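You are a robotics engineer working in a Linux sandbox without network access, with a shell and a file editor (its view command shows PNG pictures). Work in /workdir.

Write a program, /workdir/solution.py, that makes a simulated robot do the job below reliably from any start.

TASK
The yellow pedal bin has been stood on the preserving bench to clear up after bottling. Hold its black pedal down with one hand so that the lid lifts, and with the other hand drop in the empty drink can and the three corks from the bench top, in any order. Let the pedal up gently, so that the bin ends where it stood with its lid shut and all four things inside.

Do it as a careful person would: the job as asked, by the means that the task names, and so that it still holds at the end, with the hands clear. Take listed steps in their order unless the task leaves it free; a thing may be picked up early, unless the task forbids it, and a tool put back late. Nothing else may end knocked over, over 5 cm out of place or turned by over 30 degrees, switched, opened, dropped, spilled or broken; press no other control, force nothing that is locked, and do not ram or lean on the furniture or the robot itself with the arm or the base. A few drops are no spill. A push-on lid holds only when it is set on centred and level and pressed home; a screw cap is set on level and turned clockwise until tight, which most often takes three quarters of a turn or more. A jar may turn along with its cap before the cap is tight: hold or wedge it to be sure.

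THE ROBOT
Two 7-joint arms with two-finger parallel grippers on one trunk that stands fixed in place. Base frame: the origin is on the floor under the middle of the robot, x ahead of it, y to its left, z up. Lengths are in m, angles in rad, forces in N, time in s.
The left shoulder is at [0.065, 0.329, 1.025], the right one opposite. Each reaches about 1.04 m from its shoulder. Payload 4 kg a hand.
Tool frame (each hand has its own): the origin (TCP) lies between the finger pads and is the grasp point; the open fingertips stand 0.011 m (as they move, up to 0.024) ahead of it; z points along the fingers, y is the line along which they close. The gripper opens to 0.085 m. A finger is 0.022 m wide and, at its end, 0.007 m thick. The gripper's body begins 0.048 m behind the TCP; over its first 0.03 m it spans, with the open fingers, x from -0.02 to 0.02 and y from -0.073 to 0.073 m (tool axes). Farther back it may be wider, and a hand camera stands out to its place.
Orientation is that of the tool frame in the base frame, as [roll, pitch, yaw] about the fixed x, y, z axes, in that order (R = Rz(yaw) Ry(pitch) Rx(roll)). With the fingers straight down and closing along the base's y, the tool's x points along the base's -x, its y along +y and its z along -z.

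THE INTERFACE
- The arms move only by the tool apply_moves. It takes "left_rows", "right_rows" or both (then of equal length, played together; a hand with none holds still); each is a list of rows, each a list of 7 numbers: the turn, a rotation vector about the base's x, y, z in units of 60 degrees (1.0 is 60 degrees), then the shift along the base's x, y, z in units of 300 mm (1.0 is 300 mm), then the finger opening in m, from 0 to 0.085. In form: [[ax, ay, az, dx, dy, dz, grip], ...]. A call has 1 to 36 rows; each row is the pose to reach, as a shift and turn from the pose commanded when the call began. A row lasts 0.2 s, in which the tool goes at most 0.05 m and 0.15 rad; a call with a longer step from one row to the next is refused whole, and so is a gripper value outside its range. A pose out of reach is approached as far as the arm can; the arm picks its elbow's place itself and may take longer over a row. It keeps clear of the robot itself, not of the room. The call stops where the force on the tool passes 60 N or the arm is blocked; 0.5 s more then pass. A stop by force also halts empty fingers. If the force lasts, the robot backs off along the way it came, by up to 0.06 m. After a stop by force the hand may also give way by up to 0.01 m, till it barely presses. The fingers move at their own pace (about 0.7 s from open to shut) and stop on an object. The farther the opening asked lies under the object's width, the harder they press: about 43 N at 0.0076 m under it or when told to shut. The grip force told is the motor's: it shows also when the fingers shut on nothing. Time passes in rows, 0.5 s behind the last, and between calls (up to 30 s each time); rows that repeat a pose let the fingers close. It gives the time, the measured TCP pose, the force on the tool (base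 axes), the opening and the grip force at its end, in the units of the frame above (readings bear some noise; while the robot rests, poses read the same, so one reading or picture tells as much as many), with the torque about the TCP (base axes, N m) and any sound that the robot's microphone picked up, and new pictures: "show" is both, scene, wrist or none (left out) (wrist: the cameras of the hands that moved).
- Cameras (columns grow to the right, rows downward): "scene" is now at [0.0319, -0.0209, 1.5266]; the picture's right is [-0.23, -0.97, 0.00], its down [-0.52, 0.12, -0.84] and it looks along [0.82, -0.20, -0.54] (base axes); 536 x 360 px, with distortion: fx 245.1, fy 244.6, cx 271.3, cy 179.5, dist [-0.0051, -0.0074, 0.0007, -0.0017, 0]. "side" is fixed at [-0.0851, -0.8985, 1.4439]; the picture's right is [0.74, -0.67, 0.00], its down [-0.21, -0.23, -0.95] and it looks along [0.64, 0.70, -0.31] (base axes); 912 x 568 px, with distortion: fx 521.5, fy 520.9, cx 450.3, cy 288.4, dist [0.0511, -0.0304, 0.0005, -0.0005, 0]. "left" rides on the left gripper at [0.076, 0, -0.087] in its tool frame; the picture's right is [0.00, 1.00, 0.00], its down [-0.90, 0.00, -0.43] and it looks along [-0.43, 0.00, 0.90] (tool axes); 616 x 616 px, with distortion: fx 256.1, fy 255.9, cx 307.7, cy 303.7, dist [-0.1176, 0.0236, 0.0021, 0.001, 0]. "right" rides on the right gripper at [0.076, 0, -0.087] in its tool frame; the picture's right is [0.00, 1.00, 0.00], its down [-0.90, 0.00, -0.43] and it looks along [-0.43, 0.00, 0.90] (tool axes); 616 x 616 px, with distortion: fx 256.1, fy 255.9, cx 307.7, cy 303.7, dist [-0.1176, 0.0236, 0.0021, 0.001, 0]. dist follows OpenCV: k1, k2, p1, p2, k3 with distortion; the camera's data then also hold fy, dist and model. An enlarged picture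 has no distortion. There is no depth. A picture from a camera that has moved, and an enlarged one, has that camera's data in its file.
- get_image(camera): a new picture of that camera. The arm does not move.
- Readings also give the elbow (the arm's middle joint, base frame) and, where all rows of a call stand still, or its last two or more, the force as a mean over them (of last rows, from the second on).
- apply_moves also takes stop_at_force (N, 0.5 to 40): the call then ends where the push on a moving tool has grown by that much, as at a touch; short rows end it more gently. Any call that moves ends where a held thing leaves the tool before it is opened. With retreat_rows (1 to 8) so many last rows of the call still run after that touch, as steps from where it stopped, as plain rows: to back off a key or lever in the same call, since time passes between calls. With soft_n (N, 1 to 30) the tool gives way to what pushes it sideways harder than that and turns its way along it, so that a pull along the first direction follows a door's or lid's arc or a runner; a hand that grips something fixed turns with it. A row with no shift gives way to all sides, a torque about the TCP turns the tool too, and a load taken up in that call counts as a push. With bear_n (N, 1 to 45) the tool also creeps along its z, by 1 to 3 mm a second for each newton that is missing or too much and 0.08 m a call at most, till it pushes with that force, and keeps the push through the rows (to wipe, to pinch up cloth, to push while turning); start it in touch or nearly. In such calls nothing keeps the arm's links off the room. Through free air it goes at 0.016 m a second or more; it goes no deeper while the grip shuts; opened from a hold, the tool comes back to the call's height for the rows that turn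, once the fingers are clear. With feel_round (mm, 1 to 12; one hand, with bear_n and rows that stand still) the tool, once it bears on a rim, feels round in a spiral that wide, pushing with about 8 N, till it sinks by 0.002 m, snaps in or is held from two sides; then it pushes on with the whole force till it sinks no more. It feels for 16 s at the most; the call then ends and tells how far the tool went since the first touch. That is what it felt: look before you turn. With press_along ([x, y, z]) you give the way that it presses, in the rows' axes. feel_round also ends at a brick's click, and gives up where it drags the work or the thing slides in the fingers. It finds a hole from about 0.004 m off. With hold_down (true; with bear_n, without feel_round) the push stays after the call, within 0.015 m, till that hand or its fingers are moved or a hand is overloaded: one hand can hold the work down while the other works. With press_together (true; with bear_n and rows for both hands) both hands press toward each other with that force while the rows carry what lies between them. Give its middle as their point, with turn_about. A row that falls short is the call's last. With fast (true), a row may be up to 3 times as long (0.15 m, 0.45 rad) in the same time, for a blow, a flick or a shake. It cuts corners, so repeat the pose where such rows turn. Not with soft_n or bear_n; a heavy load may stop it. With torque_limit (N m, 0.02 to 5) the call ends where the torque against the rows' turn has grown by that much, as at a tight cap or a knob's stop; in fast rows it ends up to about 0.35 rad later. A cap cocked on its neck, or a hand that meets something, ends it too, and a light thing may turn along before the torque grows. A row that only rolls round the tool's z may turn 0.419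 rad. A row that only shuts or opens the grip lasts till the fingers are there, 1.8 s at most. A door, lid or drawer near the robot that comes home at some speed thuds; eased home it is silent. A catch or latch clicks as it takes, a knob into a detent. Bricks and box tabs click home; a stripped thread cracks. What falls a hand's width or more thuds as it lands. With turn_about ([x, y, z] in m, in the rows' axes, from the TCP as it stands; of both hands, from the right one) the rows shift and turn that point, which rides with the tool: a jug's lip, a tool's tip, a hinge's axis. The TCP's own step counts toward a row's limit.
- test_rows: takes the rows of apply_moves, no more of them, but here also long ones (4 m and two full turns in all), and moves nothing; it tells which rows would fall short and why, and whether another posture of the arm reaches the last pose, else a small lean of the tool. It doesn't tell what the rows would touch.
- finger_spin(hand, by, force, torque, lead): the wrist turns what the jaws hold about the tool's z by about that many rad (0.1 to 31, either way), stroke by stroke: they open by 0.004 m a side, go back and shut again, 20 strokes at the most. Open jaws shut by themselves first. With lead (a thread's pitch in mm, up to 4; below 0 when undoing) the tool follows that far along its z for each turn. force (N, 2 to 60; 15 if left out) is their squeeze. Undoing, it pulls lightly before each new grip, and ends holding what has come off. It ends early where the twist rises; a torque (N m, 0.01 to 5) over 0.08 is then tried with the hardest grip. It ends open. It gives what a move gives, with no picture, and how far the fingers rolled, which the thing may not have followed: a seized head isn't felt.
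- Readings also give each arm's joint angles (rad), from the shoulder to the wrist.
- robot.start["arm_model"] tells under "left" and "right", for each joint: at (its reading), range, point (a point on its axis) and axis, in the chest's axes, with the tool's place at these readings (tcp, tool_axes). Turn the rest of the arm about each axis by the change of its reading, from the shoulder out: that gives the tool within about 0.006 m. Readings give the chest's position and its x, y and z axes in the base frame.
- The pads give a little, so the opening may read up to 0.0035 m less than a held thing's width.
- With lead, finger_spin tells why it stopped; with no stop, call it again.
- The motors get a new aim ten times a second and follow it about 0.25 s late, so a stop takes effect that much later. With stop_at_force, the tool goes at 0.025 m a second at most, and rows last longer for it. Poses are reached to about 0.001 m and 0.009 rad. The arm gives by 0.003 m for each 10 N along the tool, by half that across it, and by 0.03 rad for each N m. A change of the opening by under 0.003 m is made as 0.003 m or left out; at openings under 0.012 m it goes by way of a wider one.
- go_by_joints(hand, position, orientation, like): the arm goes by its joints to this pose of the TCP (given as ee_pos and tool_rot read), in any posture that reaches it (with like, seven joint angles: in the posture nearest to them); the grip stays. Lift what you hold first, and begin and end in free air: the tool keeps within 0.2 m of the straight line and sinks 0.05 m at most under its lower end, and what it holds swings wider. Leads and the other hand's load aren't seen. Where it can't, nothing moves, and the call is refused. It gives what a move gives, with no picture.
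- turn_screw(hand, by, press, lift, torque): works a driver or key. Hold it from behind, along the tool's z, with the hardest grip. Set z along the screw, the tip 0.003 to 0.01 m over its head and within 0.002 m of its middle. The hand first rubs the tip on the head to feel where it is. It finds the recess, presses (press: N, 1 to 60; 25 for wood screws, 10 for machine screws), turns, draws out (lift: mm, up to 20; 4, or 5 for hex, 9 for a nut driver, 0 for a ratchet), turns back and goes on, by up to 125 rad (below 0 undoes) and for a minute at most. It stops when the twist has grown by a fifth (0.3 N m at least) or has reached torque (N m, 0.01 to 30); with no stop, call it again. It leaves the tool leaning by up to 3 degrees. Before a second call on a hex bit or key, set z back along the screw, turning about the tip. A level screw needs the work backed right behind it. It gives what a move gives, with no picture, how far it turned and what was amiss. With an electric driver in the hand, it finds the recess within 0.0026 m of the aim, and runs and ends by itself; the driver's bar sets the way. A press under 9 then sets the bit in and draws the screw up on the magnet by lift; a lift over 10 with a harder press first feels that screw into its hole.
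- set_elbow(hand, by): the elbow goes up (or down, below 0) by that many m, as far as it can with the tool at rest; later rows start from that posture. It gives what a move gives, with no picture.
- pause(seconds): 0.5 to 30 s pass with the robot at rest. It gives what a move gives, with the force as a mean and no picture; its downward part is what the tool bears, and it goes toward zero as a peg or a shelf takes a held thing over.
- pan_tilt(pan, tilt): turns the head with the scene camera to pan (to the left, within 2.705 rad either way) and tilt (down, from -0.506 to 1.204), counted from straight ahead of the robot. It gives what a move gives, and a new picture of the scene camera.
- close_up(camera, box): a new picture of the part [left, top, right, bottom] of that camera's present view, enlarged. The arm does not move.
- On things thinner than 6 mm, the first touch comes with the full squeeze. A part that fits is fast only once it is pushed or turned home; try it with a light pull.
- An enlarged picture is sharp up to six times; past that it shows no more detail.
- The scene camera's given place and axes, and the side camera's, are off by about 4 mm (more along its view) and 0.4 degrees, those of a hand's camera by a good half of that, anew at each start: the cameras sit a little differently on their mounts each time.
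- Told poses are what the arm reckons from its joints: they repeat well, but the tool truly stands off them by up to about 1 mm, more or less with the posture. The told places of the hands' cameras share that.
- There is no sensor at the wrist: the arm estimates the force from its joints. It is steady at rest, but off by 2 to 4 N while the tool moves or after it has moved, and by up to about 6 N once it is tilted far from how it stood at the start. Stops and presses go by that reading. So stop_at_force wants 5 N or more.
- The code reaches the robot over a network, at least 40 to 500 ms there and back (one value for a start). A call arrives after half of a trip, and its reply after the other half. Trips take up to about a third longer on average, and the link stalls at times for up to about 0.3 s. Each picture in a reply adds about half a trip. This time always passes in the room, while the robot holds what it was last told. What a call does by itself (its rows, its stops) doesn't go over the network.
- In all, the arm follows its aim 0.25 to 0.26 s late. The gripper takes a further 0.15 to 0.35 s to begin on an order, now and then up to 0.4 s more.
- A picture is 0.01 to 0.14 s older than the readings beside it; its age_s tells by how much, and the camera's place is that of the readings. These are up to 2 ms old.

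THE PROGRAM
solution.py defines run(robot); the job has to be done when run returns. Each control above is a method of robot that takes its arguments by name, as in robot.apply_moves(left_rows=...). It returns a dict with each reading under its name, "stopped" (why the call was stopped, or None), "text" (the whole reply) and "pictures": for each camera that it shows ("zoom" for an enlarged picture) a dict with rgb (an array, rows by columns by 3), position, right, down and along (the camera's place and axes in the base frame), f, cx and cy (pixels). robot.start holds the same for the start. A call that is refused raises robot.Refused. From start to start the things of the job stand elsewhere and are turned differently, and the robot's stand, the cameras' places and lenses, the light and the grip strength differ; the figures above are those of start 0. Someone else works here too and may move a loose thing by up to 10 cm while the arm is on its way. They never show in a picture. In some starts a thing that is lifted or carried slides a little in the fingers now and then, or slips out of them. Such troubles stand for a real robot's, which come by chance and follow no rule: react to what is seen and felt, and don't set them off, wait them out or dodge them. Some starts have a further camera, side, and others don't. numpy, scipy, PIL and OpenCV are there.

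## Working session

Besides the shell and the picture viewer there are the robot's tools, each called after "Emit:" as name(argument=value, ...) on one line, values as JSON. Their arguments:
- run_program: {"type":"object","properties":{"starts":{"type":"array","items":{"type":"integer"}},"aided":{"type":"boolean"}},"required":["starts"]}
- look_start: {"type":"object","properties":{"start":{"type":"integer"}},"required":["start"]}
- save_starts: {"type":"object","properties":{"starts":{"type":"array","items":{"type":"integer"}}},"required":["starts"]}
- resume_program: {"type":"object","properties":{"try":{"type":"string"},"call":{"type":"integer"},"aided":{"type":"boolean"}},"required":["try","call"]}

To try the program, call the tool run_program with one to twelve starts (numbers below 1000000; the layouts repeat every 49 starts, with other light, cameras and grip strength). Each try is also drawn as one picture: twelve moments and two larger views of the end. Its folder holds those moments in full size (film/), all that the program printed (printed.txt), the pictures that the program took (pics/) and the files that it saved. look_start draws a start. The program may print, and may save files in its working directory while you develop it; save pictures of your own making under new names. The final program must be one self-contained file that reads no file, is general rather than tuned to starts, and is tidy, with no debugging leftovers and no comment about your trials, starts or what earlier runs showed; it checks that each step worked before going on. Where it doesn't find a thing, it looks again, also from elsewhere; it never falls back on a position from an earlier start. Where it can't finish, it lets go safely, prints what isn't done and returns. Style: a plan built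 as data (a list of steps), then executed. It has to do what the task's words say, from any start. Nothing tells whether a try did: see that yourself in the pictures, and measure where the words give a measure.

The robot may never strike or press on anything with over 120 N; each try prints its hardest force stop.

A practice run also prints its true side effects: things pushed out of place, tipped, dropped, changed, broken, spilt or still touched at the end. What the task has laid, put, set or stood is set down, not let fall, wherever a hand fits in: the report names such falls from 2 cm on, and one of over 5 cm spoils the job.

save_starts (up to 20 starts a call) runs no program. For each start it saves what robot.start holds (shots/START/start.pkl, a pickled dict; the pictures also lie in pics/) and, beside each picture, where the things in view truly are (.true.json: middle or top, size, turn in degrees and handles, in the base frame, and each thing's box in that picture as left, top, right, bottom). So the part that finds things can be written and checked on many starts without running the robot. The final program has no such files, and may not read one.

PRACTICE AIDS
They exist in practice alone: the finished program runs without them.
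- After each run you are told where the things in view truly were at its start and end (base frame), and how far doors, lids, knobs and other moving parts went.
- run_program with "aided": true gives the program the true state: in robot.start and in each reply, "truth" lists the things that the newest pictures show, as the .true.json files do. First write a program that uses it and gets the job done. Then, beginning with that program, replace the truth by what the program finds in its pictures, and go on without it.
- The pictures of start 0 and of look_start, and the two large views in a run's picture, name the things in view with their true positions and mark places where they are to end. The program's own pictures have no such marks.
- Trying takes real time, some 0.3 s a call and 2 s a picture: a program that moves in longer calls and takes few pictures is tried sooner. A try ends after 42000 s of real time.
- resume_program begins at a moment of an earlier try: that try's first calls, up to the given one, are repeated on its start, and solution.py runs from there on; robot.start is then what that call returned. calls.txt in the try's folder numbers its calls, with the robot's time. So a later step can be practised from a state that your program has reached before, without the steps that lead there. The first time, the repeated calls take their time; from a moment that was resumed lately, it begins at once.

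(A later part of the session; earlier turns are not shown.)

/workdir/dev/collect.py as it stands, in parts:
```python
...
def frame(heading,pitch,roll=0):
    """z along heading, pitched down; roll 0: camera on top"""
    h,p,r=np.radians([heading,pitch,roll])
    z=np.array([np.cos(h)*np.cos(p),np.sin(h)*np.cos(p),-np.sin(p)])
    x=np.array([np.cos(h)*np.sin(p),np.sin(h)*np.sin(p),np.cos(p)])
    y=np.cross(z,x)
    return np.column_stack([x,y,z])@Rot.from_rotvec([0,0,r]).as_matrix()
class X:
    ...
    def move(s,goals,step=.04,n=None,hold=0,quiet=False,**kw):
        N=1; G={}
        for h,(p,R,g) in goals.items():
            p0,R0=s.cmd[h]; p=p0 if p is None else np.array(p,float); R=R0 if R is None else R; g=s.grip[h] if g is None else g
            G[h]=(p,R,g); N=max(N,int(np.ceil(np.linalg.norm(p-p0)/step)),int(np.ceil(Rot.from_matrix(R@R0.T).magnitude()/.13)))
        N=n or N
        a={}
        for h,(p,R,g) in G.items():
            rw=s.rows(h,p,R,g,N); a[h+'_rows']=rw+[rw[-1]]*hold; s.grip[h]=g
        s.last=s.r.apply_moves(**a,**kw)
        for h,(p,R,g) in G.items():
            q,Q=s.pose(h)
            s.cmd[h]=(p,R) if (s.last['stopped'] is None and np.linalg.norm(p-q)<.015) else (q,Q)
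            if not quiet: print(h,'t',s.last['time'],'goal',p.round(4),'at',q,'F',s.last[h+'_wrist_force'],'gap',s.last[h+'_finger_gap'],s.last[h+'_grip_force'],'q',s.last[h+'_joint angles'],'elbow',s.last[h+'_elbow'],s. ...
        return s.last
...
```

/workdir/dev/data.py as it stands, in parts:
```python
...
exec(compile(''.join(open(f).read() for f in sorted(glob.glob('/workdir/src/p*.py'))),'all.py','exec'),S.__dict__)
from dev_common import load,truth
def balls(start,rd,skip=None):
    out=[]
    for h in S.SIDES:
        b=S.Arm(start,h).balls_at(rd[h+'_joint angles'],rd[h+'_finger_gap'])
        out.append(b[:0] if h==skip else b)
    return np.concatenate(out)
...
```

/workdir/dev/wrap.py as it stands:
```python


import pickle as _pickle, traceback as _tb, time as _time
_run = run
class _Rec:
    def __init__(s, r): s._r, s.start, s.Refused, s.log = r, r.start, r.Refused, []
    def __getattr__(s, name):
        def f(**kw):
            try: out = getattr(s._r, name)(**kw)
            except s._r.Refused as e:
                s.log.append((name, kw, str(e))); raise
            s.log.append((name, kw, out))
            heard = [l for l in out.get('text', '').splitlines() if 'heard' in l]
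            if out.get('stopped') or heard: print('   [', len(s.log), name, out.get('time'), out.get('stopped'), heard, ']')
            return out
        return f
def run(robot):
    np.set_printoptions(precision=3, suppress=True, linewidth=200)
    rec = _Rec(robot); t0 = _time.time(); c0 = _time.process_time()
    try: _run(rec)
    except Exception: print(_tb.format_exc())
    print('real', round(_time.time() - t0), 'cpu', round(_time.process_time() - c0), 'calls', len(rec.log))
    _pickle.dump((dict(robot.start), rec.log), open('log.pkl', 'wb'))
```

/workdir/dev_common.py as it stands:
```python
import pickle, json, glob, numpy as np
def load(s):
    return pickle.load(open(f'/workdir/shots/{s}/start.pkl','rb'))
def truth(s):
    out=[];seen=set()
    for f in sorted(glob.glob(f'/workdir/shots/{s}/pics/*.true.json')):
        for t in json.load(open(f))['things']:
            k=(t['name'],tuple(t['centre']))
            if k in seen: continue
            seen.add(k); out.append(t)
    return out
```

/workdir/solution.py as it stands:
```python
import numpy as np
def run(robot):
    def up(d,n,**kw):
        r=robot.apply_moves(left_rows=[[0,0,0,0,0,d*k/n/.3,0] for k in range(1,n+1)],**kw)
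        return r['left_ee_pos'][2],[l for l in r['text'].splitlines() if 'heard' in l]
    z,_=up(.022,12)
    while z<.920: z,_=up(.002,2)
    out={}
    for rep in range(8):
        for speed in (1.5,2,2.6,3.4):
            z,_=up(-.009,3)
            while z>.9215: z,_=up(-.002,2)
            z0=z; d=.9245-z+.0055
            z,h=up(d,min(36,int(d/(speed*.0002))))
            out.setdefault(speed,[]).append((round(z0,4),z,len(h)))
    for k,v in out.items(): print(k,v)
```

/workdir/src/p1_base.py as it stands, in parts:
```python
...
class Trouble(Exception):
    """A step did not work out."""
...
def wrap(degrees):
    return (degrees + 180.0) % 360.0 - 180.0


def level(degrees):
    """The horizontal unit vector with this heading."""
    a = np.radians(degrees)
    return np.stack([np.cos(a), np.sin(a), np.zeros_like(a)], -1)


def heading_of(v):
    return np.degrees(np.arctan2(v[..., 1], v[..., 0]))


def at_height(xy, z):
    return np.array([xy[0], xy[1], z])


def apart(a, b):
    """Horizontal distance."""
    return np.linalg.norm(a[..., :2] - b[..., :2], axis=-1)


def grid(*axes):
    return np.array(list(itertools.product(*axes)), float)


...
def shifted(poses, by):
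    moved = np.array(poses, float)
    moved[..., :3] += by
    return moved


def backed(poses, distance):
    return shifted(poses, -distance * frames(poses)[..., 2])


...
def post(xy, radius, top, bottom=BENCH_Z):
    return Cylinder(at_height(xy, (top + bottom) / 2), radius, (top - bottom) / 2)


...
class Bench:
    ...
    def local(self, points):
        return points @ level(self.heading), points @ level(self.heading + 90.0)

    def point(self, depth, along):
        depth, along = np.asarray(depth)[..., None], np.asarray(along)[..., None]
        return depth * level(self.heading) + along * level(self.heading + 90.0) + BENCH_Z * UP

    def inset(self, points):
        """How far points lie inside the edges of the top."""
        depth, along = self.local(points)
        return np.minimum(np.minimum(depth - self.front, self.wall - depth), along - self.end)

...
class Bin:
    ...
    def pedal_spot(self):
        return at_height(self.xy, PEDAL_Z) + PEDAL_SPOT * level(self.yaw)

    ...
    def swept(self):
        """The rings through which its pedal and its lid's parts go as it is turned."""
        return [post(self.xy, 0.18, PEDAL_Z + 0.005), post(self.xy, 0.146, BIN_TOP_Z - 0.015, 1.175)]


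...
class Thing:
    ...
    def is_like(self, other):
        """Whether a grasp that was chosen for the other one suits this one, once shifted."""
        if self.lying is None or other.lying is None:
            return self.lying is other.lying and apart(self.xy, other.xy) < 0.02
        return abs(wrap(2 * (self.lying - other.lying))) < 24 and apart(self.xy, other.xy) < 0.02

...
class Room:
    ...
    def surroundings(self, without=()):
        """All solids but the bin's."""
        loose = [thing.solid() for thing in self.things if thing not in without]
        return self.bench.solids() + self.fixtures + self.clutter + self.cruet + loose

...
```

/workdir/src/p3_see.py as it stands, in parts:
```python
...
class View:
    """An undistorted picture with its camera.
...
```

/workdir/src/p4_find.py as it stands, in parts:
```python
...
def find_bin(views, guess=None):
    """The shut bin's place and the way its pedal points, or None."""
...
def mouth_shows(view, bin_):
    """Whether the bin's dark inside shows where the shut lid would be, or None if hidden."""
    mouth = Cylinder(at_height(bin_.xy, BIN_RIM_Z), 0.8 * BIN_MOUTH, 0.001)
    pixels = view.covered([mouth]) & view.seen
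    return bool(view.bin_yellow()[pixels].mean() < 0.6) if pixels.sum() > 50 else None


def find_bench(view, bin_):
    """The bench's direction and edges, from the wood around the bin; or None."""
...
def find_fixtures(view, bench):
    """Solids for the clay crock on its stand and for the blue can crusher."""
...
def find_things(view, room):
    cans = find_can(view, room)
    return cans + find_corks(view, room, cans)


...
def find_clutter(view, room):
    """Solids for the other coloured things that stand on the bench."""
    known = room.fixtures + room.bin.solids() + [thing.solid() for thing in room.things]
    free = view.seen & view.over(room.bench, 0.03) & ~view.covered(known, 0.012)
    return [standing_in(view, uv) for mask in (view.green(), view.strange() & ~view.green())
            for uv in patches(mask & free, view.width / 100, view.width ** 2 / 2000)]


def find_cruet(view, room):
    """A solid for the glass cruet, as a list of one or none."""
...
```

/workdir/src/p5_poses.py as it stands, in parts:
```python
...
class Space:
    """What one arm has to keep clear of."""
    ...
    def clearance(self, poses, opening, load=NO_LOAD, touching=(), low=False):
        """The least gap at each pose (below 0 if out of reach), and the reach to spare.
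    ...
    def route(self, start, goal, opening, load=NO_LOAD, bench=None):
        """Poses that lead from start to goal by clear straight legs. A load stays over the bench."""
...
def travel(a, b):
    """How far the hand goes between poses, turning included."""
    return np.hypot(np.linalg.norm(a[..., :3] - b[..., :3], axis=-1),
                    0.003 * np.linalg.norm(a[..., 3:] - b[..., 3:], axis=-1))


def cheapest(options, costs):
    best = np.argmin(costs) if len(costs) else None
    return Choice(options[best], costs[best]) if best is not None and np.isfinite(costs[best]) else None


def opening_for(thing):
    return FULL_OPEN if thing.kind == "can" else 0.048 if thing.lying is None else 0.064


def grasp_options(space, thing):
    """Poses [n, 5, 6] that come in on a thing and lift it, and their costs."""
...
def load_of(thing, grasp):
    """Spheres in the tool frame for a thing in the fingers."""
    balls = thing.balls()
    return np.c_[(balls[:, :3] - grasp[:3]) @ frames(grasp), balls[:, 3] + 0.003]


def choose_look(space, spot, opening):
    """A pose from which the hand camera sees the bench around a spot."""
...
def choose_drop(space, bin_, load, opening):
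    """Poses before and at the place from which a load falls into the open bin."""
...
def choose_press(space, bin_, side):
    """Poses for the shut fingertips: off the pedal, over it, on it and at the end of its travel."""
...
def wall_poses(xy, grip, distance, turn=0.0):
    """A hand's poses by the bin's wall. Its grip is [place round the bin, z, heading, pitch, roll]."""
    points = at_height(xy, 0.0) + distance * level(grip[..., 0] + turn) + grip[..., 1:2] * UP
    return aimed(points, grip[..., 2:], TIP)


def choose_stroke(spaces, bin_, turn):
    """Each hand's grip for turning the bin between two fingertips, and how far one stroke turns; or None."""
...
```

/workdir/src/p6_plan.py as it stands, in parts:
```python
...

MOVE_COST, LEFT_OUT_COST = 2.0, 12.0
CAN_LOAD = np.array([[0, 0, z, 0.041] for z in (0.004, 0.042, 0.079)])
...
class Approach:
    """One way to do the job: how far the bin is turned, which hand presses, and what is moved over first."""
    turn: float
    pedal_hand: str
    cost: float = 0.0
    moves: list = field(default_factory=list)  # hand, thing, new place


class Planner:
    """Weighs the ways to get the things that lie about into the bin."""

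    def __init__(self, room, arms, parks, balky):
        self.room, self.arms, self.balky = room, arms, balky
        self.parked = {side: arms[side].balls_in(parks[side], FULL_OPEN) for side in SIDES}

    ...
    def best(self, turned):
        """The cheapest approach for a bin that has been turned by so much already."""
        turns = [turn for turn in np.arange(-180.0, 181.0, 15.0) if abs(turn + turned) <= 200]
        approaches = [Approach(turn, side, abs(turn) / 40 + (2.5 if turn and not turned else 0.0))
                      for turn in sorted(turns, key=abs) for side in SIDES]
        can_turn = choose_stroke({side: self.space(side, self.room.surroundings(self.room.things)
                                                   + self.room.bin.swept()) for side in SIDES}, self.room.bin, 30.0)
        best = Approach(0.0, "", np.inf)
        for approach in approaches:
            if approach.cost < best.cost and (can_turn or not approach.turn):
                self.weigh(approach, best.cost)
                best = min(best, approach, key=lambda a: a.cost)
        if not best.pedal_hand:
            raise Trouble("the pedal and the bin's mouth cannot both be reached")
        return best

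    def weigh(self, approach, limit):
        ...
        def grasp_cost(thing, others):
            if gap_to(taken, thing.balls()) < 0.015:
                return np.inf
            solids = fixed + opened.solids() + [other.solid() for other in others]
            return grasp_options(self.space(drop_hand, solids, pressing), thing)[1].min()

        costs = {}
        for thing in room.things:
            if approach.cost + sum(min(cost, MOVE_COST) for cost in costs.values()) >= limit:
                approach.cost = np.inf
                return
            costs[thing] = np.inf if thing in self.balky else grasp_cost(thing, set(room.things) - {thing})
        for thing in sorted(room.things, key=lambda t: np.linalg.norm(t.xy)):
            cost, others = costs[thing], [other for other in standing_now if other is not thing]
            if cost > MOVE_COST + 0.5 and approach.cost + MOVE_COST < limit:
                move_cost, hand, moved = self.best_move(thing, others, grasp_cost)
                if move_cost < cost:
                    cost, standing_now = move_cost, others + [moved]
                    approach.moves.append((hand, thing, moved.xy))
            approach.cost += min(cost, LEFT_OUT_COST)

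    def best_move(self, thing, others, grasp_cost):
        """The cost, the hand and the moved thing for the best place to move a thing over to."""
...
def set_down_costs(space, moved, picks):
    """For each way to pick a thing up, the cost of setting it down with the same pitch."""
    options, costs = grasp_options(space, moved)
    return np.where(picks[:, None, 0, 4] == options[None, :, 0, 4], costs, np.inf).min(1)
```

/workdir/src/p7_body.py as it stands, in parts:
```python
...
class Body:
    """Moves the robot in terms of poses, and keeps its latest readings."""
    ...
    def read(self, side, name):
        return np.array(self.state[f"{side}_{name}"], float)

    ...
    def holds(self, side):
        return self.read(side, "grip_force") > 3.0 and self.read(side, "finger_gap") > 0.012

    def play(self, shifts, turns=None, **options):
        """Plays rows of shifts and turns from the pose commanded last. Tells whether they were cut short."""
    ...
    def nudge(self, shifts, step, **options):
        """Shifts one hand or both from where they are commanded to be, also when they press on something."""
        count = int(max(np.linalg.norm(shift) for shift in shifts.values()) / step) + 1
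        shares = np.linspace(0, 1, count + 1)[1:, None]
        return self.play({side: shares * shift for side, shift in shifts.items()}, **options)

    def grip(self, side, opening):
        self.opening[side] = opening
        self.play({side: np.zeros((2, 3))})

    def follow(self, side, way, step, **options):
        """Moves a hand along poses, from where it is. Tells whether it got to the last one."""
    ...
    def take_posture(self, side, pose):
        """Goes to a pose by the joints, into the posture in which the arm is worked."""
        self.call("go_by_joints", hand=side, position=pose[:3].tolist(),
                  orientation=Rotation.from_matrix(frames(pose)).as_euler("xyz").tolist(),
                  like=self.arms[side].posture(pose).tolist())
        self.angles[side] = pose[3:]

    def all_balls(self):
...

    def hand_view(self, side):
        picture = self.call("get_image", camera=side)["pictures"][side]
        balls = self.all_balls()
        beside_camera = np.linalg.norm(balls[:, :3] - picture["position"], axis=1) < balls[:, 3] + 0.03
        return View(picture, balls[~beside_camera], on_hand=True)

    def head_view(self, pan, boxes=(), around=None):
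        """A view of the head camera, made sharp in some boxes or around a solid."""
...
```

```bash
cd /workdir; cp -r src src_bak1; cat > src/p8_job.py <<'EOF'


# ---------------------------------------------------------------- the steps

TRIES, ROUNDS = 3, 6
TURN_TOLERANCE, PLACE_TOLERANCE = 4.0, 0.01
PEDAL_FORCE_LIMIT = 50.0


class Slipped(Trouble):
    """A thing has left the fingers."""


@dataclass
class Hold:
    """A thing in a hand, the pose in which it was taken, and its spheres in the tool frame."""
    thing: Thing
    grasp: np.ndarray
    load: np.ndarray


class Job:
    """The steps of the job, and what is known of its state."""

    def __init__(self, robot):
        self.body, self.room = Body(robot), Room()
        self.parks = {}
        self.to_do = dict(WANTED)
        self.held = {}                                   # what each hand holds
        self.home, self.bin_handled = None, False        # the bin as it stood
        self.pedal_hand, self.pedal_bottom = None, None  # the hand on the pedal, and its height there
        self.setbacks = []                               # places at which a thing could not be handled

    # Getting about.

    def space(self, side, solids=None, without=()):
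        solids = self.room.solids(without) if solids is None else solids
        return Space(self.body.arms[side], solids, self.body.balls(OTHER[side]))

    def check_hold(self, side):
        if side in self.held and not self.body.holds(side):
            raise Slipped(f"a {self.held.pop(side).thing.kind} has slipped out of the fingers")

    def go(self, side, pose, without=()):
        """Takes a hand, with what it holds, to a pose by a clear way."""
        body, hold = self.body, self.held.get(side)
        load, without = (hold.load, [hold.thing]) if hold else (NO_LOAD, without)
        for _ in range(TRIES):
            way = self.space(side, without=without).route(body.pose(side), pose, body.opening[side], load,
                                                          self.room.bench)
            arrived = body.follow(side, way, LADEN if hold else FREE)
            self.check_hold(side)
            if arrived:
                return
            if body.state["stopped"]:
                break
        raise Trouble(f"the {side} arm did not get to where it was sent")

    def park(self, *sides):
        """Draws hands in to their shoulders, unless they are on the pedal."""
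        for side in sides or SIDES:
            if side != self.pedal_hand and travel(self.body.pose(side), self.parks[side]) > 0.02:
                self.go(side, self.parks[side])

    def get_ready(self):
        """Draws both hands in, out of the head camera's way and with the elbows up, and finds the bin."""
        body = self.body
        bin_ = find_bin([View(body.state["pictures"]["scene"], body.all_balls())])
        ahead = heading_of(bin_.xy) if bin_ else np.degrees(body.state["head pan, tilt"][0])
        for side in SIDES:
            heading = ahead + 55.0 * OUTWARD[side]
            place = at_height(body.arms[side].shoulder, 1.14) + 0.26 * level(heading)
            self.parks[side] = np.r_[place, heading, 90.0, 0.0]
        body.nudge({side: self.parks[side][:3] - body.place(side) for side in SIDES}, FREE)
        for side in SIDES:
            body.take_posture(side, self.parks[side])
        for pan in ahead + np.array([0.0, -30.0, 30.0]):
            view = body.head_view(pan)
            self.home = self.room.bin = find_bin([view])
            self.room.bench = self.room.bin and find_bench(view, self.room.bin)
            if self.room.bench:
                return
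        raise Trouble("the bin is not to be seen on the bench")

    # Looking.

    def turned(self):
        return self.room.bin.yaw - self.home.yaw

    def missing(self):
        return sum(self.to_do.values()) - len(self.room.things)

    def note_bin(self, views, touched=False):
        """Measures the bin again. If someone else has moved it, that is its place from now on."""
        old, new = self.room.bin, find_bin(views, self.room.bin)
        if new is None:
            raise Trouble("the bin is not to be seen")
        new.yaw, new.is_open = old.yaw + wrap(new.yaw - old.yaw), old.is_open
        self.bin_handled |= touched
        if not self.bin_handled or not touched and apart(new.xy, old.xy) > 0.03:
            self.home = Bin(new.xy, new.yaw - self.turned())
        self.room.bin = new

    def note_things(self, view):
        """Brings the things that a view shows up to date, and returns them."""
        found, shown = find_things(view, self.room), []
        for kind, count in self.to_do.items():
            known, new = ([thing for thing in things if thing.kind == kind] for things in (self.room.things, found))
            gaps = np.array([[apart(a.xy, b.xy) for b in new] for a in known]).reshape(len(known), len(new))
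            pairs = {j: known[i] for i, j in zip(*linear_sum_assignment(np.sqrt(gaps)))
                     if gaps[i, j] < 0.15 or len(known) >= count and not view.on_hand}
            for j, thing in enumerate(new):
                if j in pairs:
                    pairs[j].xy, pairs[j].lying = thing.xy, thing.lying
                    shown.append(pairs[j])
                elif len(known) < count:
                    known.append(thing)
                    self.room.things.append(thing)
                    shown.append(thing)
        self.room.cruet = find_cruet(view, self.room) or self.room.cruet
        return shown

    def survey(self):
        """Finds everything on the bench, looking again from elsewhere for what is missing."""
        body, room = self.body, self.room
        view = body.head_view(room.bench.heading + 3.0, BENCH_TILES)
        self.note_bin([view])
        room.bench = find_bench(view, room.bin) or room.bench
        room.fixtures = find_fixtures(view, room.bench)
        room.clutter, room.things = [], []
        kinds = [thing.kind for thing in find_things(view, room)]
        self.to_do = {kind: max(count, kinds.count(kind)) for kind, count in self.to_do.items()}
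        self.note_things(view)
        room.clutter = find_clutter(view, room)
        for pan in (25.0, -25.0):
            if self.missing():
                self.note_things(body.head_view(room.bench.heading + pan, BENCH_TILES))
        for side in SIDES:
            self.search(side)

    def search(self, side):
        """Passes a hand camera over the bench as long as something is missing."""
        bench = self.room.bench
        middle = bench.local(self.body.arms[side].shoulder)[1]
        for depth, along in grid((0.1, 0.38), (0.0, 0.25, -0.25, 0.5)):
            spot = bench.point(bench.front + depth, middle + along * OUTWARD[side])
            if self.missing() and bench.inset(spot) > 0:
                self.look_at(side, spot)
        self.park(side)

    def look_at(self, side, spot, without=()):
        """Returns the things that a hand camera sees around a spot, if it can be brought there."""
        pose = choose_look(self.space(side), spot, self.body.opening[side])
        if not pose:
            return []
        self.go(side, pose.poses[0], without)
        return self.note_things(self.body.hand_view(side))

    def find_again(self, side, thing):
        """Looks for a thing that is not where it was thought to be."""
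        body, room = self.body, self.room
        if thing in self.look_at(side, at_height(thing.xy, BENCH_Z), [thing]):
            return
        self.park(side)
        if thing not in self.note_things(body.head_view(room.bench.heading + 3.0, BENCH_TILES)):
            room.things.remove(thing)
            raise Trouble(f"a {thing.kind} is not to be seen")

    def look_at_bin(self, sides, touched=False):
        bin_ = self.room.bin
        views = [self.body.head_view(heading_of(bin_.xy), around=post(bin_.xy, 0.2, BIN_TOP_Z))]
        self.note_bin(views + [self.body.hand_view(side) for side in sides], touched)

    def lid_is_up(self):
        """What the head camera shows of the lid; if it is hidden, whether the pedal is down."""
        bin_ = self.room.bin
        seen = mouth_shows(self.body.head_view(heading_of(bin_.xy)), bin_)
        if seen is None and self.pedal_hand:
            return abs(self.body.place(self.pedal_hand)[2] - self.pedal_bottom) < 0.004
        return bool(seen)

    # Handling things.

    def choose_grasp(self, side, thing, place):
        space = self.space(side, without=[thing])
        options, costs = grasp_options(space, thing)
        if place is not None:
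            costs = costs + set_down_costs(space, replace(thing, xy=place), options)
        choice = cheapest(options, costs + 1.5 * travel(options[:, 0], self.body.pose(side)))
        if not choice:
            raise Trouble(f"the {side} hand cannot get at a {thing.kind}")
        return choice.poses

    def line_up(self, side, thing, place):
        """Brings the open fingers in line with a thing, as seen from there. Returns the grasp's poses."""
        for _ in range(2 * TRIES):
            poses, thought = self.choose_grasp(side, thing, place), replace(thing)
            self.body.opening[side] = opening_for(thing)
            self.go(side, poses[0])
            if thing not in self.note_things(self.body.hand_view(side)):
                self.find_again(side, thing)
            elif thing.is_like(thought):
                poses = shifted(poses, at_height(thing.xy - thought.xy, 0.0))
                if self.space(side, without=[thing]).clearance(poses, opening_for(thing), low=True)[0].min() > 0:
                    return poses
        raise Trouble(f"the {side} hand could not be lined up with a {thing.kind}")

    def pick_up(self, side, thing, place):
        """Takes a thing off the bench, in a way that allows setting it down at a place, if one is given."""
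        body = self.body
        for _ in range(TRIES):
            look, high, near, grasp, lift = self.line_up(side, thing, place)
            if body.follow(side, [high, near], NEAR) and body.follow(side, [grasp], NEAR, stop_at_force=12):
                body.grip(side, 2 * SIZES[thing.kind][0] - SQUEEZE[thing.kind])
                if body.holds(side):
                    self.held[side] = Hold(thing, grasp, load_of(thing, grasp))
                    body.follow(side, [lift], NEAR)
                    return self.check_hold(side)
            body.grip(side, opening_for(thing))
            body.follow(side, [look], NEAR)
        raise Trouble(f"a {thing.kind} could not be picked up")

    def release(self, side):
        self.body.grip(side, opening_for(self.held.pop(side).thing))

    def set_down(self, side, place):
        """Sets the thing in a hand down at a place, as it stood."""
        body, hold = self.body, self.held[side]
        options, costs = grasp_options(self.space(side, without=[hold.thing]), replace(hold.thing, xy=place))
        costs = np.minimum(costs, 1e3) + ((options[:, 0, 3] - hold.grasp[3]) / 120) ** 2
        look, _, _, rest, lift = options[np.argmin(costs + 1e4 * np.abs(options[:, 0, 4] - hold.grasp[4]))]
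        self.go(side, lift)
        body.follow(side, [shifted(rest, 0.02 * UP)], NEAR)
        body.follow(side, [rest], NEAR, stop_at_force=6)
        self.release(side)
        hold.thing.xy = place
        body.follow(side, [look], NEAR)
        if hold.thing not in self.note_things(body.hand_view(side)):
            self.find_again(side, hold.thing)

    def let_fall(self, side):
        """Carries the thing in a hand over the open bin and lets go of it."""
        hold = self.held[side]
        drop = choose_drop(self.space(side, without=[hold.thing]), self.room.bin, hold.load, opening_for(hold.thing))
        if not drop:
            raise Trouble(f"the {side} hand cannot get over the bin")
        self.go(side, drop.poses[0])
        if not self.lid_is_up():
            raise Trouble("the lid has come down")
        self.go(side, drop.poses[1])
        self.release(side)
        if self.body.holds(side):
            raise Trouble(f"a {hold.thing.kind} does not leave the fingers")
        self.room.things.remove(hold.thing)
        self.to_do[hold.thing.kind] -= 1
        self.body.follow(side, drop.poses[:1], LADEN)

    def fetch(self, side, thing, place=None):
        """Takes a thing to a place, or else into the bin, and goes after it if it slips."""
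        for _ in range(TRIES):
            try:
                self.pick_up(side, thing, place)
                return self.let_fall(side) if place is None else self.set_down(side, place)
            except Slipped as slip:
                print(slip)
            thing.xy = self.body.place(side)[:2]
            over_mouth = self.room.bin.is_open and apart(thing.xy, self.room.bin.xy) < BIN_RADIUS + 0.03
            self.body.grip(side, opening_for(thing))
            try:
                self.find_again(side, thing)
            except Trouble:
                if not over_mouth or thing in self.room.things:
                    raise
                self.to_do[thing.kind] -= 1
                return None
        raise Trouble(f"a {thing.kind} keeps slipping")

    def put_back(self):
        """Sets down what the hands still hold, where it was taken."""
        for side, hold in list(self.held.items()):
            self.set_down(side, hold.thing.xy)

    def move_over(self, side, thing, place):
        self.park(OTHER[side])
        try:
            self.fetch(side, thing, place)
        except Trouble:
            self.setbacks.append(thing.xy)
            raise

    def drop_in(self, side, thing):
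        """Drops a thing into the open bin. One that cannot be fetched now is left for the next round."""
        try:
            self.fetch(side, thing)
        except Trouble as trouble:
            if side in self.held or self.body.state["stopped"]:
                raise
            print(f"a {thing.kind} is left for later: {trouble}")
            self.setbacks.append(thing.xy)

    # Handling the bin.

    def turn_bin(self, goal):
        """Turns the bin on its place, stroke by stroke between two fingertips, to an angle from how it stood."""
        body, room = self.body, self.room
        for _ in range(30):
            to_go = goal - self.turned()
            if abs(to_go) < TURN_TOLERANCE and apart(room.bin.xy, self.home.xy) < PLACE_TOLERANCE:
                return self.park()
            solids = room.surroundings() + room.bin.swept()
            spaces = {side: Space(body.arms[side], solids, NO_LOAD) for side in SIDES}
            stroke, thought = choose_stroke(spaces, room.bin, to_go / STROKE_YIELD), room.bin.xy
            if not stroke:
                break
            grips, sweep = stroke
            for side in SIDES:
                body.opening[side] = 0.0
                self.go(side, wall_poses(room.bin.xy, grips[side], WALL_CLEAR))
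            if not self.bin_handled:
                self.look_at_bin(SIDES)
            if apart(room.bin.xy, thought) < 0.02:
                self.stroke(grips, sweep)
                self.look_at_bin(SIDES, touched=True)
            trace("stroke", sweep, "turned", self.turned(), "off", room.bin.xy - self.home.xy)
        raise Trouble("the bin could not be turned")

    def stroke(self, grips, sweep):
        """Takes the bin between the fingertips, carries them round it and toward its place, and lets go."""
        body, xy = self.body, self.room.bin.xy
        homeward = np.clip(self.home.xy - xy, -0.015, 0.015)

        def tips(distance, share):
            return np.array([wall_poses(xy + share * homeward, grips[side], distance, share * sweep)[:3]
                             for side in SIDES])

        body.nudge(dict(zip(SIDES, tips(WALL_SQUEEZE, 0) - [body.place(side) for side in SIDES])), 0.004)
        trace("squeeze", [body.read(side, "wrist_force") for side in SIDES])
        shares = np.linspace(0, 1, int(abs(sweep) / 2.5) + 4)[1:]
        arc = np.stack([tips(WALL_SQUEEZE, share) - tips(WALL_SQUEEZE, 0) for share in shares], 1)
        body.play(dict(zip(SIDES, arc)))
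        trace("arc", [body.read(side, "wrist_force") for side in SIDES])
        body.nudge(dict(zip(SIDES, tips(WALL_CLEAR, 1) - tips(WALL_SQUEEZE, 1))), 0.006)

    def turn_back(self):
        if self.bin_handled:
            self.turn_bin(0.0)

    def press_pedal(self, side):
        """Presses the pedal to the end of its travel, where the hand stays."""
        body, room = self.body, self.room
        self.park(OTHER[side])
        for _ in range(TRIES):
            thought = room.bin.pedal_spot()
            press = choose_press(self.space(side, room.surroundings() + room.bin.solids(pedal=False)), room.bin, side)
            if not press:
                raise Trouble(f"the {side} hand cannot get at the pedal")
            body.opening[side] = 0.0
            self.go(side, press.poses[0])
            self.look_at_bin([side])
            _, over, _, bottom = shifted(press.poses, room.bin.pedal_spot() - thought)
            if apart(room.bin.pedal_spot(), thought) < 0.02 and body.follow(side, [over], NEAR):
                self.bear_down(side, bottom[2])
                if self.lid_is_up():
                    room.bin.is_open = True
                    return
                self.ease_pedal_up()
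        raise Trouble("the lid does not lift")

    def bear_down(self, side, expected):
        """Lowers a hand in small steps until the pedal gives no more, at about the expected height."""
        body = self.body
        unloaded = body.read(side, "wrist_force")[2]
        for _ in range(20):
            before = body.place(side)[2]
            stopped = body.nudge({side: -0.005 * UP}, 0.0017)
            now, force = body.place(side)[2], body.read(side, "wrist_force")[2] - unloaded
            trace("press", now, expected, body.read(side, "wrist_force"))
            stalled = before - now < 0.0015 and now < expected + 0.4 * PEDAL_TRAVEL
            if stalled or stopped or force > PEDAL_FORCE_LIMIT or now < expected - 0.008:
                break
        self.pedal_hand, self.pedal_bottom = side, now

    def ease_pedal_up(self):
        """Lets the pedal up, very slowly as the lid settles, and takes the hand off it."""
        body, side = self.body, self.pedal_hand
        if side is None:
            return
        for _ in range(40):
            to_go = self.pedal_bottom + PEDAL_TRAVEL - body.place(side)[2]
            if to_go < -0.003:
                break
            body.nudge({side: 0.0028 * UP}, 0.0006 if to_go > 0.007 else 0.00008)
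            trace("ease", to_go, body.read(side, "wrist_force"))
        self.pedal_hand, self.room.bin.is_open = None, False
        clear = shifted(body.pose(side), 0.01 * UP)
        body.follow(side, [clear, backed(clear, 0.08)], NEAR)

    def check_lid_shut(self):
        self.room.bin.is_open = self.lid_is_up()
        if self.room.bin.is_open:
            raise Trouble("the lid has not shut")

    def shortfalls(self):
        """What is not done."""
        lines = [f"{count} {kind}(s) not known to be in the bin" for kind, count in self.to_do.items() if count]
        if self.room.bin and self.room.bin.is_open:
            lines.append("the lid is not shut")
        if self.bin_handled and (abs(self.turned()) > 3 * TURN_TOLERANCE
                                 or apart(self.room.bin.xy, self.home.xy) > 2 * PLACE_TOLERANCE):
            lines.append("the bin does not stand as it stood")
        return lines


# ---------------------------------------------------------------- the plan

def build_plan(job):
    """The steps that get the things that lie about into the bin."""
    approach = Planner(job.room, job.body.arms, job.parks, job.setbacks).best(job.turned())
    trace(approach)
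    if not approach.things:
        return []
    return ([(job.move_over, *move) for move in approach.moves]
            + [(job.turn_bin, job.turned() + approach.turn)] * bool(approach.turn)
            + [(job.press_pedal, approach.pedal_hand)]
            + [(job.drop_in, OTHER[approach.pedal_hand], thing) for thing in approach.things])


def letting_go(job):
    """The steps that end a round, however far it got."""
    return [(job.put_back,), (job.park,), (job.ease_pedal_up,), (job.park,), (job.check_lid_shut,)]


def execute(plan, regardless=False):
    """Runs steps in order, as a rule only up to one that fails. Tells whether all of them worked."""
    worked = True
    for step, *arguments in plan:
        try:
            trace("step", step.__name__, arguments, step.__self__.body.state["time"])
            step(*arguments)
        except Trouble as trouble:
            print(f"{step.__name__}: {trouble}")
            worked = False
            if not regardless:
                break
    return worked


def run(robot):
    job = Job(robot)
    if execute([(job.get_ready,), (job.survey,)]):
        for _ in range(ROUNDS):
            plan = build_plan(job)
            if not plan:
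                break
            execute(plan)
            execute(letting_go(job), regardless=True)
            if not execute([(job.survey,)]):
                break
        execute([(job.turn_back,), (job.park,)], regardless=True)
    print("; ".join(f"Not done: {line}" for line in job.shortfalls()) or "Done.")
EOF
python3 - <<'EOF'
import re
p='/workdir/src/p6_plan.py'; s=open(p).read()
s=s.replace('''    """One way to do the job: how far the bin is turned, which hand presses, and what is moved over first."""
    turn: float
    pedal_hand: str
    cost: float = 0.0
    moves: list = field(default_factory=list)  # hand, thing, new place
''','''    """One way to do the job: how far the bin is turned, which hand presses, and what the other can drop in."""
    turn: float
    pedal_hand: str
    cost: float = 0.0
    moves: list = field(default_factory=list)  # what is moved over first: hand, thing, new place
    things: list = field(default_factory=list)
''')
s=s.replace('''    def __init__(self, room, arms, parks, balky):
        self.room, self.arms, self.balky = room, arms, balky
''','''    def __init__(self, room, arms, parks, setbacks):
        self.room, self.arms = room, arms
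        self.setbacks = {thing: sum(apart(thing.xy, xy) < 0.03 for xy in setbacks) for thing in room.things}
''')
s=s.replace('''        turns = [turn''','''        best = Approach(0.0, "", LEFT_OUT_COST * len(self.room.things) + 10.0)
        if not self.room.things:
            return best
        turns = [turn''')
s=s.replace('''        best = Approach(0.0, "", np.inf)
''','')
s=s.replace('''        if not best.pedal_hand:
            raise Trouble("the pedal and the bin's mouth cannot both be reached")
''','')
s=s.replace('''            costs[thing] = np.inf if thing in self.balky else grasp_cost(thing, set(room.things) - {thing})
''','''            costs[thing] = grasp_cost(thing, set(room.things) - {thing}) + SETBACK_COST * self.setbacks[thing] ** 2
''')
s=s.replace('''                move_cost, hand, moved = self.best_move(thing, others, grasp_cost)
                if move_cost < cost:
''','''                move_cost, hand, moved = self.best_move(thing, others, grasp_cost)
                move_cost += SETBACK_COST * max(self.setbacks[thing] - 1, 0) ** 2
                if move_cost < min(cost, LEFT_OUT_COST):
''')
s=s.replace('''            approach.cost += min(cost, LEFT_OUT_COST)
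''','''            approach.cost += min(cost, LEFT_OUT_COST)
            approach.things += [thing] * bool(cost < LEFT_OUT_COST)
''')
s=s.replace("MOVE_COST, LEFT_OUT_COST = 2.0, 12.0","MOVE_COST, SETBACK_COST, LEFT_OUT_COST = 2.0, 3.0, 20.0")
open(p,'w').write(s)
p='/workdir/dev/wrap.py'; s=open(p).read()
s=s.replace("_run = run\n","_run = run\ntrace = print\n")
open(p,'w').write(s)
p='/workdir/dev/data.py'; s=open(p).read()
s=s.replace("from dev_common","S.trace=print\nfrom dev_common")
open(p,'w').write(s)
EOF
cat > build.sh <<'EOF'
#!/bin/bash
# ./build.sh [dev]  -> solution.py (dev: with trace lines and the call recorder)
cd /workdir
if [ "$1" = dev ]; then cat src/p*.py dev/wrap.py > solution.py; else cat src/p*.py | grep -v '^ *trace(' > solution.py; fi
python3 -m py_compile solution.py && wc -l solution.py
EOF
./build.sh dev; sed -n 1,85p src/p6_plan.py
```

```text
1742 solution.py


# ---------------------------------------------------------------- planning

MOVE_COST, SETBACK_COST, LEFT_OUT_COST = 2.0, 3.0, 20.0
CAN_LOAD = np.array([[0, 0, z, 0.041] for z in (0.004, 0.042, 0.079)])


@dataclass
class Approach:
    """One way to do the job: how far the bin is turned, which hand presses, and what the other can drop in."""
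    turn: float
    pedal_hand: str
    cost: float = 0.0
    moves: list = field(default_factory=list)  # what is moved over first: hand, thing, new place
    things: list = field(default_factory=list)


class Planner:
    """Weighs the ways to get the things that lie about into the bin."""

    def __init__(self, room, arms, parks, setbacks):
        self.room, self.arms = room, arms
        self.setbacks = {thing: sum(apart(thing.xy, xy) < 0.03 for xy in setbacks) for thing in room.things}
        self.parked = {side: arms[side].balls_in(parks[side], FULL_OPEN) for side in SIDES}

    def space(self, side, solids, other_arm=None):
        return Space(self.arms[side], solids, self.parked[OTHER[side]] if other_arm is None else other_arm)

    def best(self, turned):
        """The cheapest approach for a bin that has been turned by so much already."""
        best = Approach(0.0, "", LEFT_OUT_COST * len(self.room.things) + 10.0)
        if not self.room.things:
            return best
        turns = [turn for turn in np.arange(-180.0, 181.0, 15.0) if abs(turn + turned) <= 200]
        approaches = [Approach(turn, side, abs(turn) / 40 + (2.5 if turn and not turned else 0.0))
                      for turn in sorted(turns, key=abs) for side in SIDES]
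        can_turn = choose_stroke({side: self.space(side, self.room.surroundings(self.room.things)
                                                   + self.room.bin.swept()) for side in SIDES}, self.room.bin, 30.0)
        for approach in approaches:
            if approach.cost < best.cost and (can_turn or not approach.turn):
                self.weigh(approach, best.cost)
                best = min(best, approach, key=lambda a: a.cost)
        return best

    def weigh(self, approach, limit):
        """Works out an approach's moves and its cost, as long as that stays under the limit."""
        room, pedal_hand, drop_hand = self.room, approach.pedal_hand, OTHER[approach.pedal_hand]
        turned = replace(room.bin, yaw=room.bin.yaw + approach.turn)
        opened, fixed = replace(turned, is_open=True), room.surroundings(room.things)
        sweep = [Bin(room.bin.xy, yaw).part("pedal")
                 for yaw in np.linspace(room.bin.yaw, turned.yaw, int(abs(approach.turn) / 10) + 1)]
        gaps = gap_to(fixed, np.array([np.c_[pedal.corners(), np.zeros(8)] for pedal in sweep]))
        press = choose_press(self.space(pedal_hand, fixed + turned.solids(pedal=False)), turned, pedal_hand)
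        if not press or gaps.min() < min(0.012, gaps[0] - 0.003):
            approach.cost = np.inf
            return
        pressing = self.arms[pedal_hand].balls_in(press.poses[-1], 0.0)
        drop = choose_drop(self.space(drop_hand, fixed + opened.solids(), pressing), opened, CAN_LOAD, FULL_OPEN)
        approach.cost += press.cost + drop.cost if drop else np.inf
        taken = sweep + [Balls(self.arms[pedal_hand].balls_in(pose, 0.0)) for pose in press.poses]
        standing_now = list(room.things)

        def grasp_cost(thing, others):
            if gap_to(taken, thing.balls()) < 0.015:
                return np.inf
            solids = fixed + opened.solids() + [other.solid() for other in others]
            return grasp_options(self.space(drop_hand, solids, pressing), thing)[1].min()

        costs = {}
        for thing in room.things:
            if approach.cost + sum(min(cost, MOVE_COST) for cost in costs.values()) >= limit:
                approach.cost = np.inf
                return
            costs[thing] = grasp_cost(thing, set(room.things) - {thing}) + SETBACK_COST * self.setbacks[thing] ** 2
        for thing in sorted(room.things, key=lambda t: np.linalg.norm(t.xy)):
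            cost, others = costs[thing], [other for other in standing_now if other is not thing]
            if cost > MOVE_COST + 0.5 and approach.cost + MOVE_COST < limit:
                move_cost, hand, moved = self.best_move(thing, others, grasp_cost)
                move_cost += SETBACK_COST * max(self.setbacks[thing] - 1, 0) ** 2
                if move_cost < min(cost, LEFT_OUT_COST):
                    cost, standing_now = move_cost, others + [moved]
                    approach.moves.append((hand, thing, moved.xy))
            approach.cost += min(cost, LEFT_OUT_COST)
            approach.things += [thing] * bool(cost < LEFT_OUT_COST)
```

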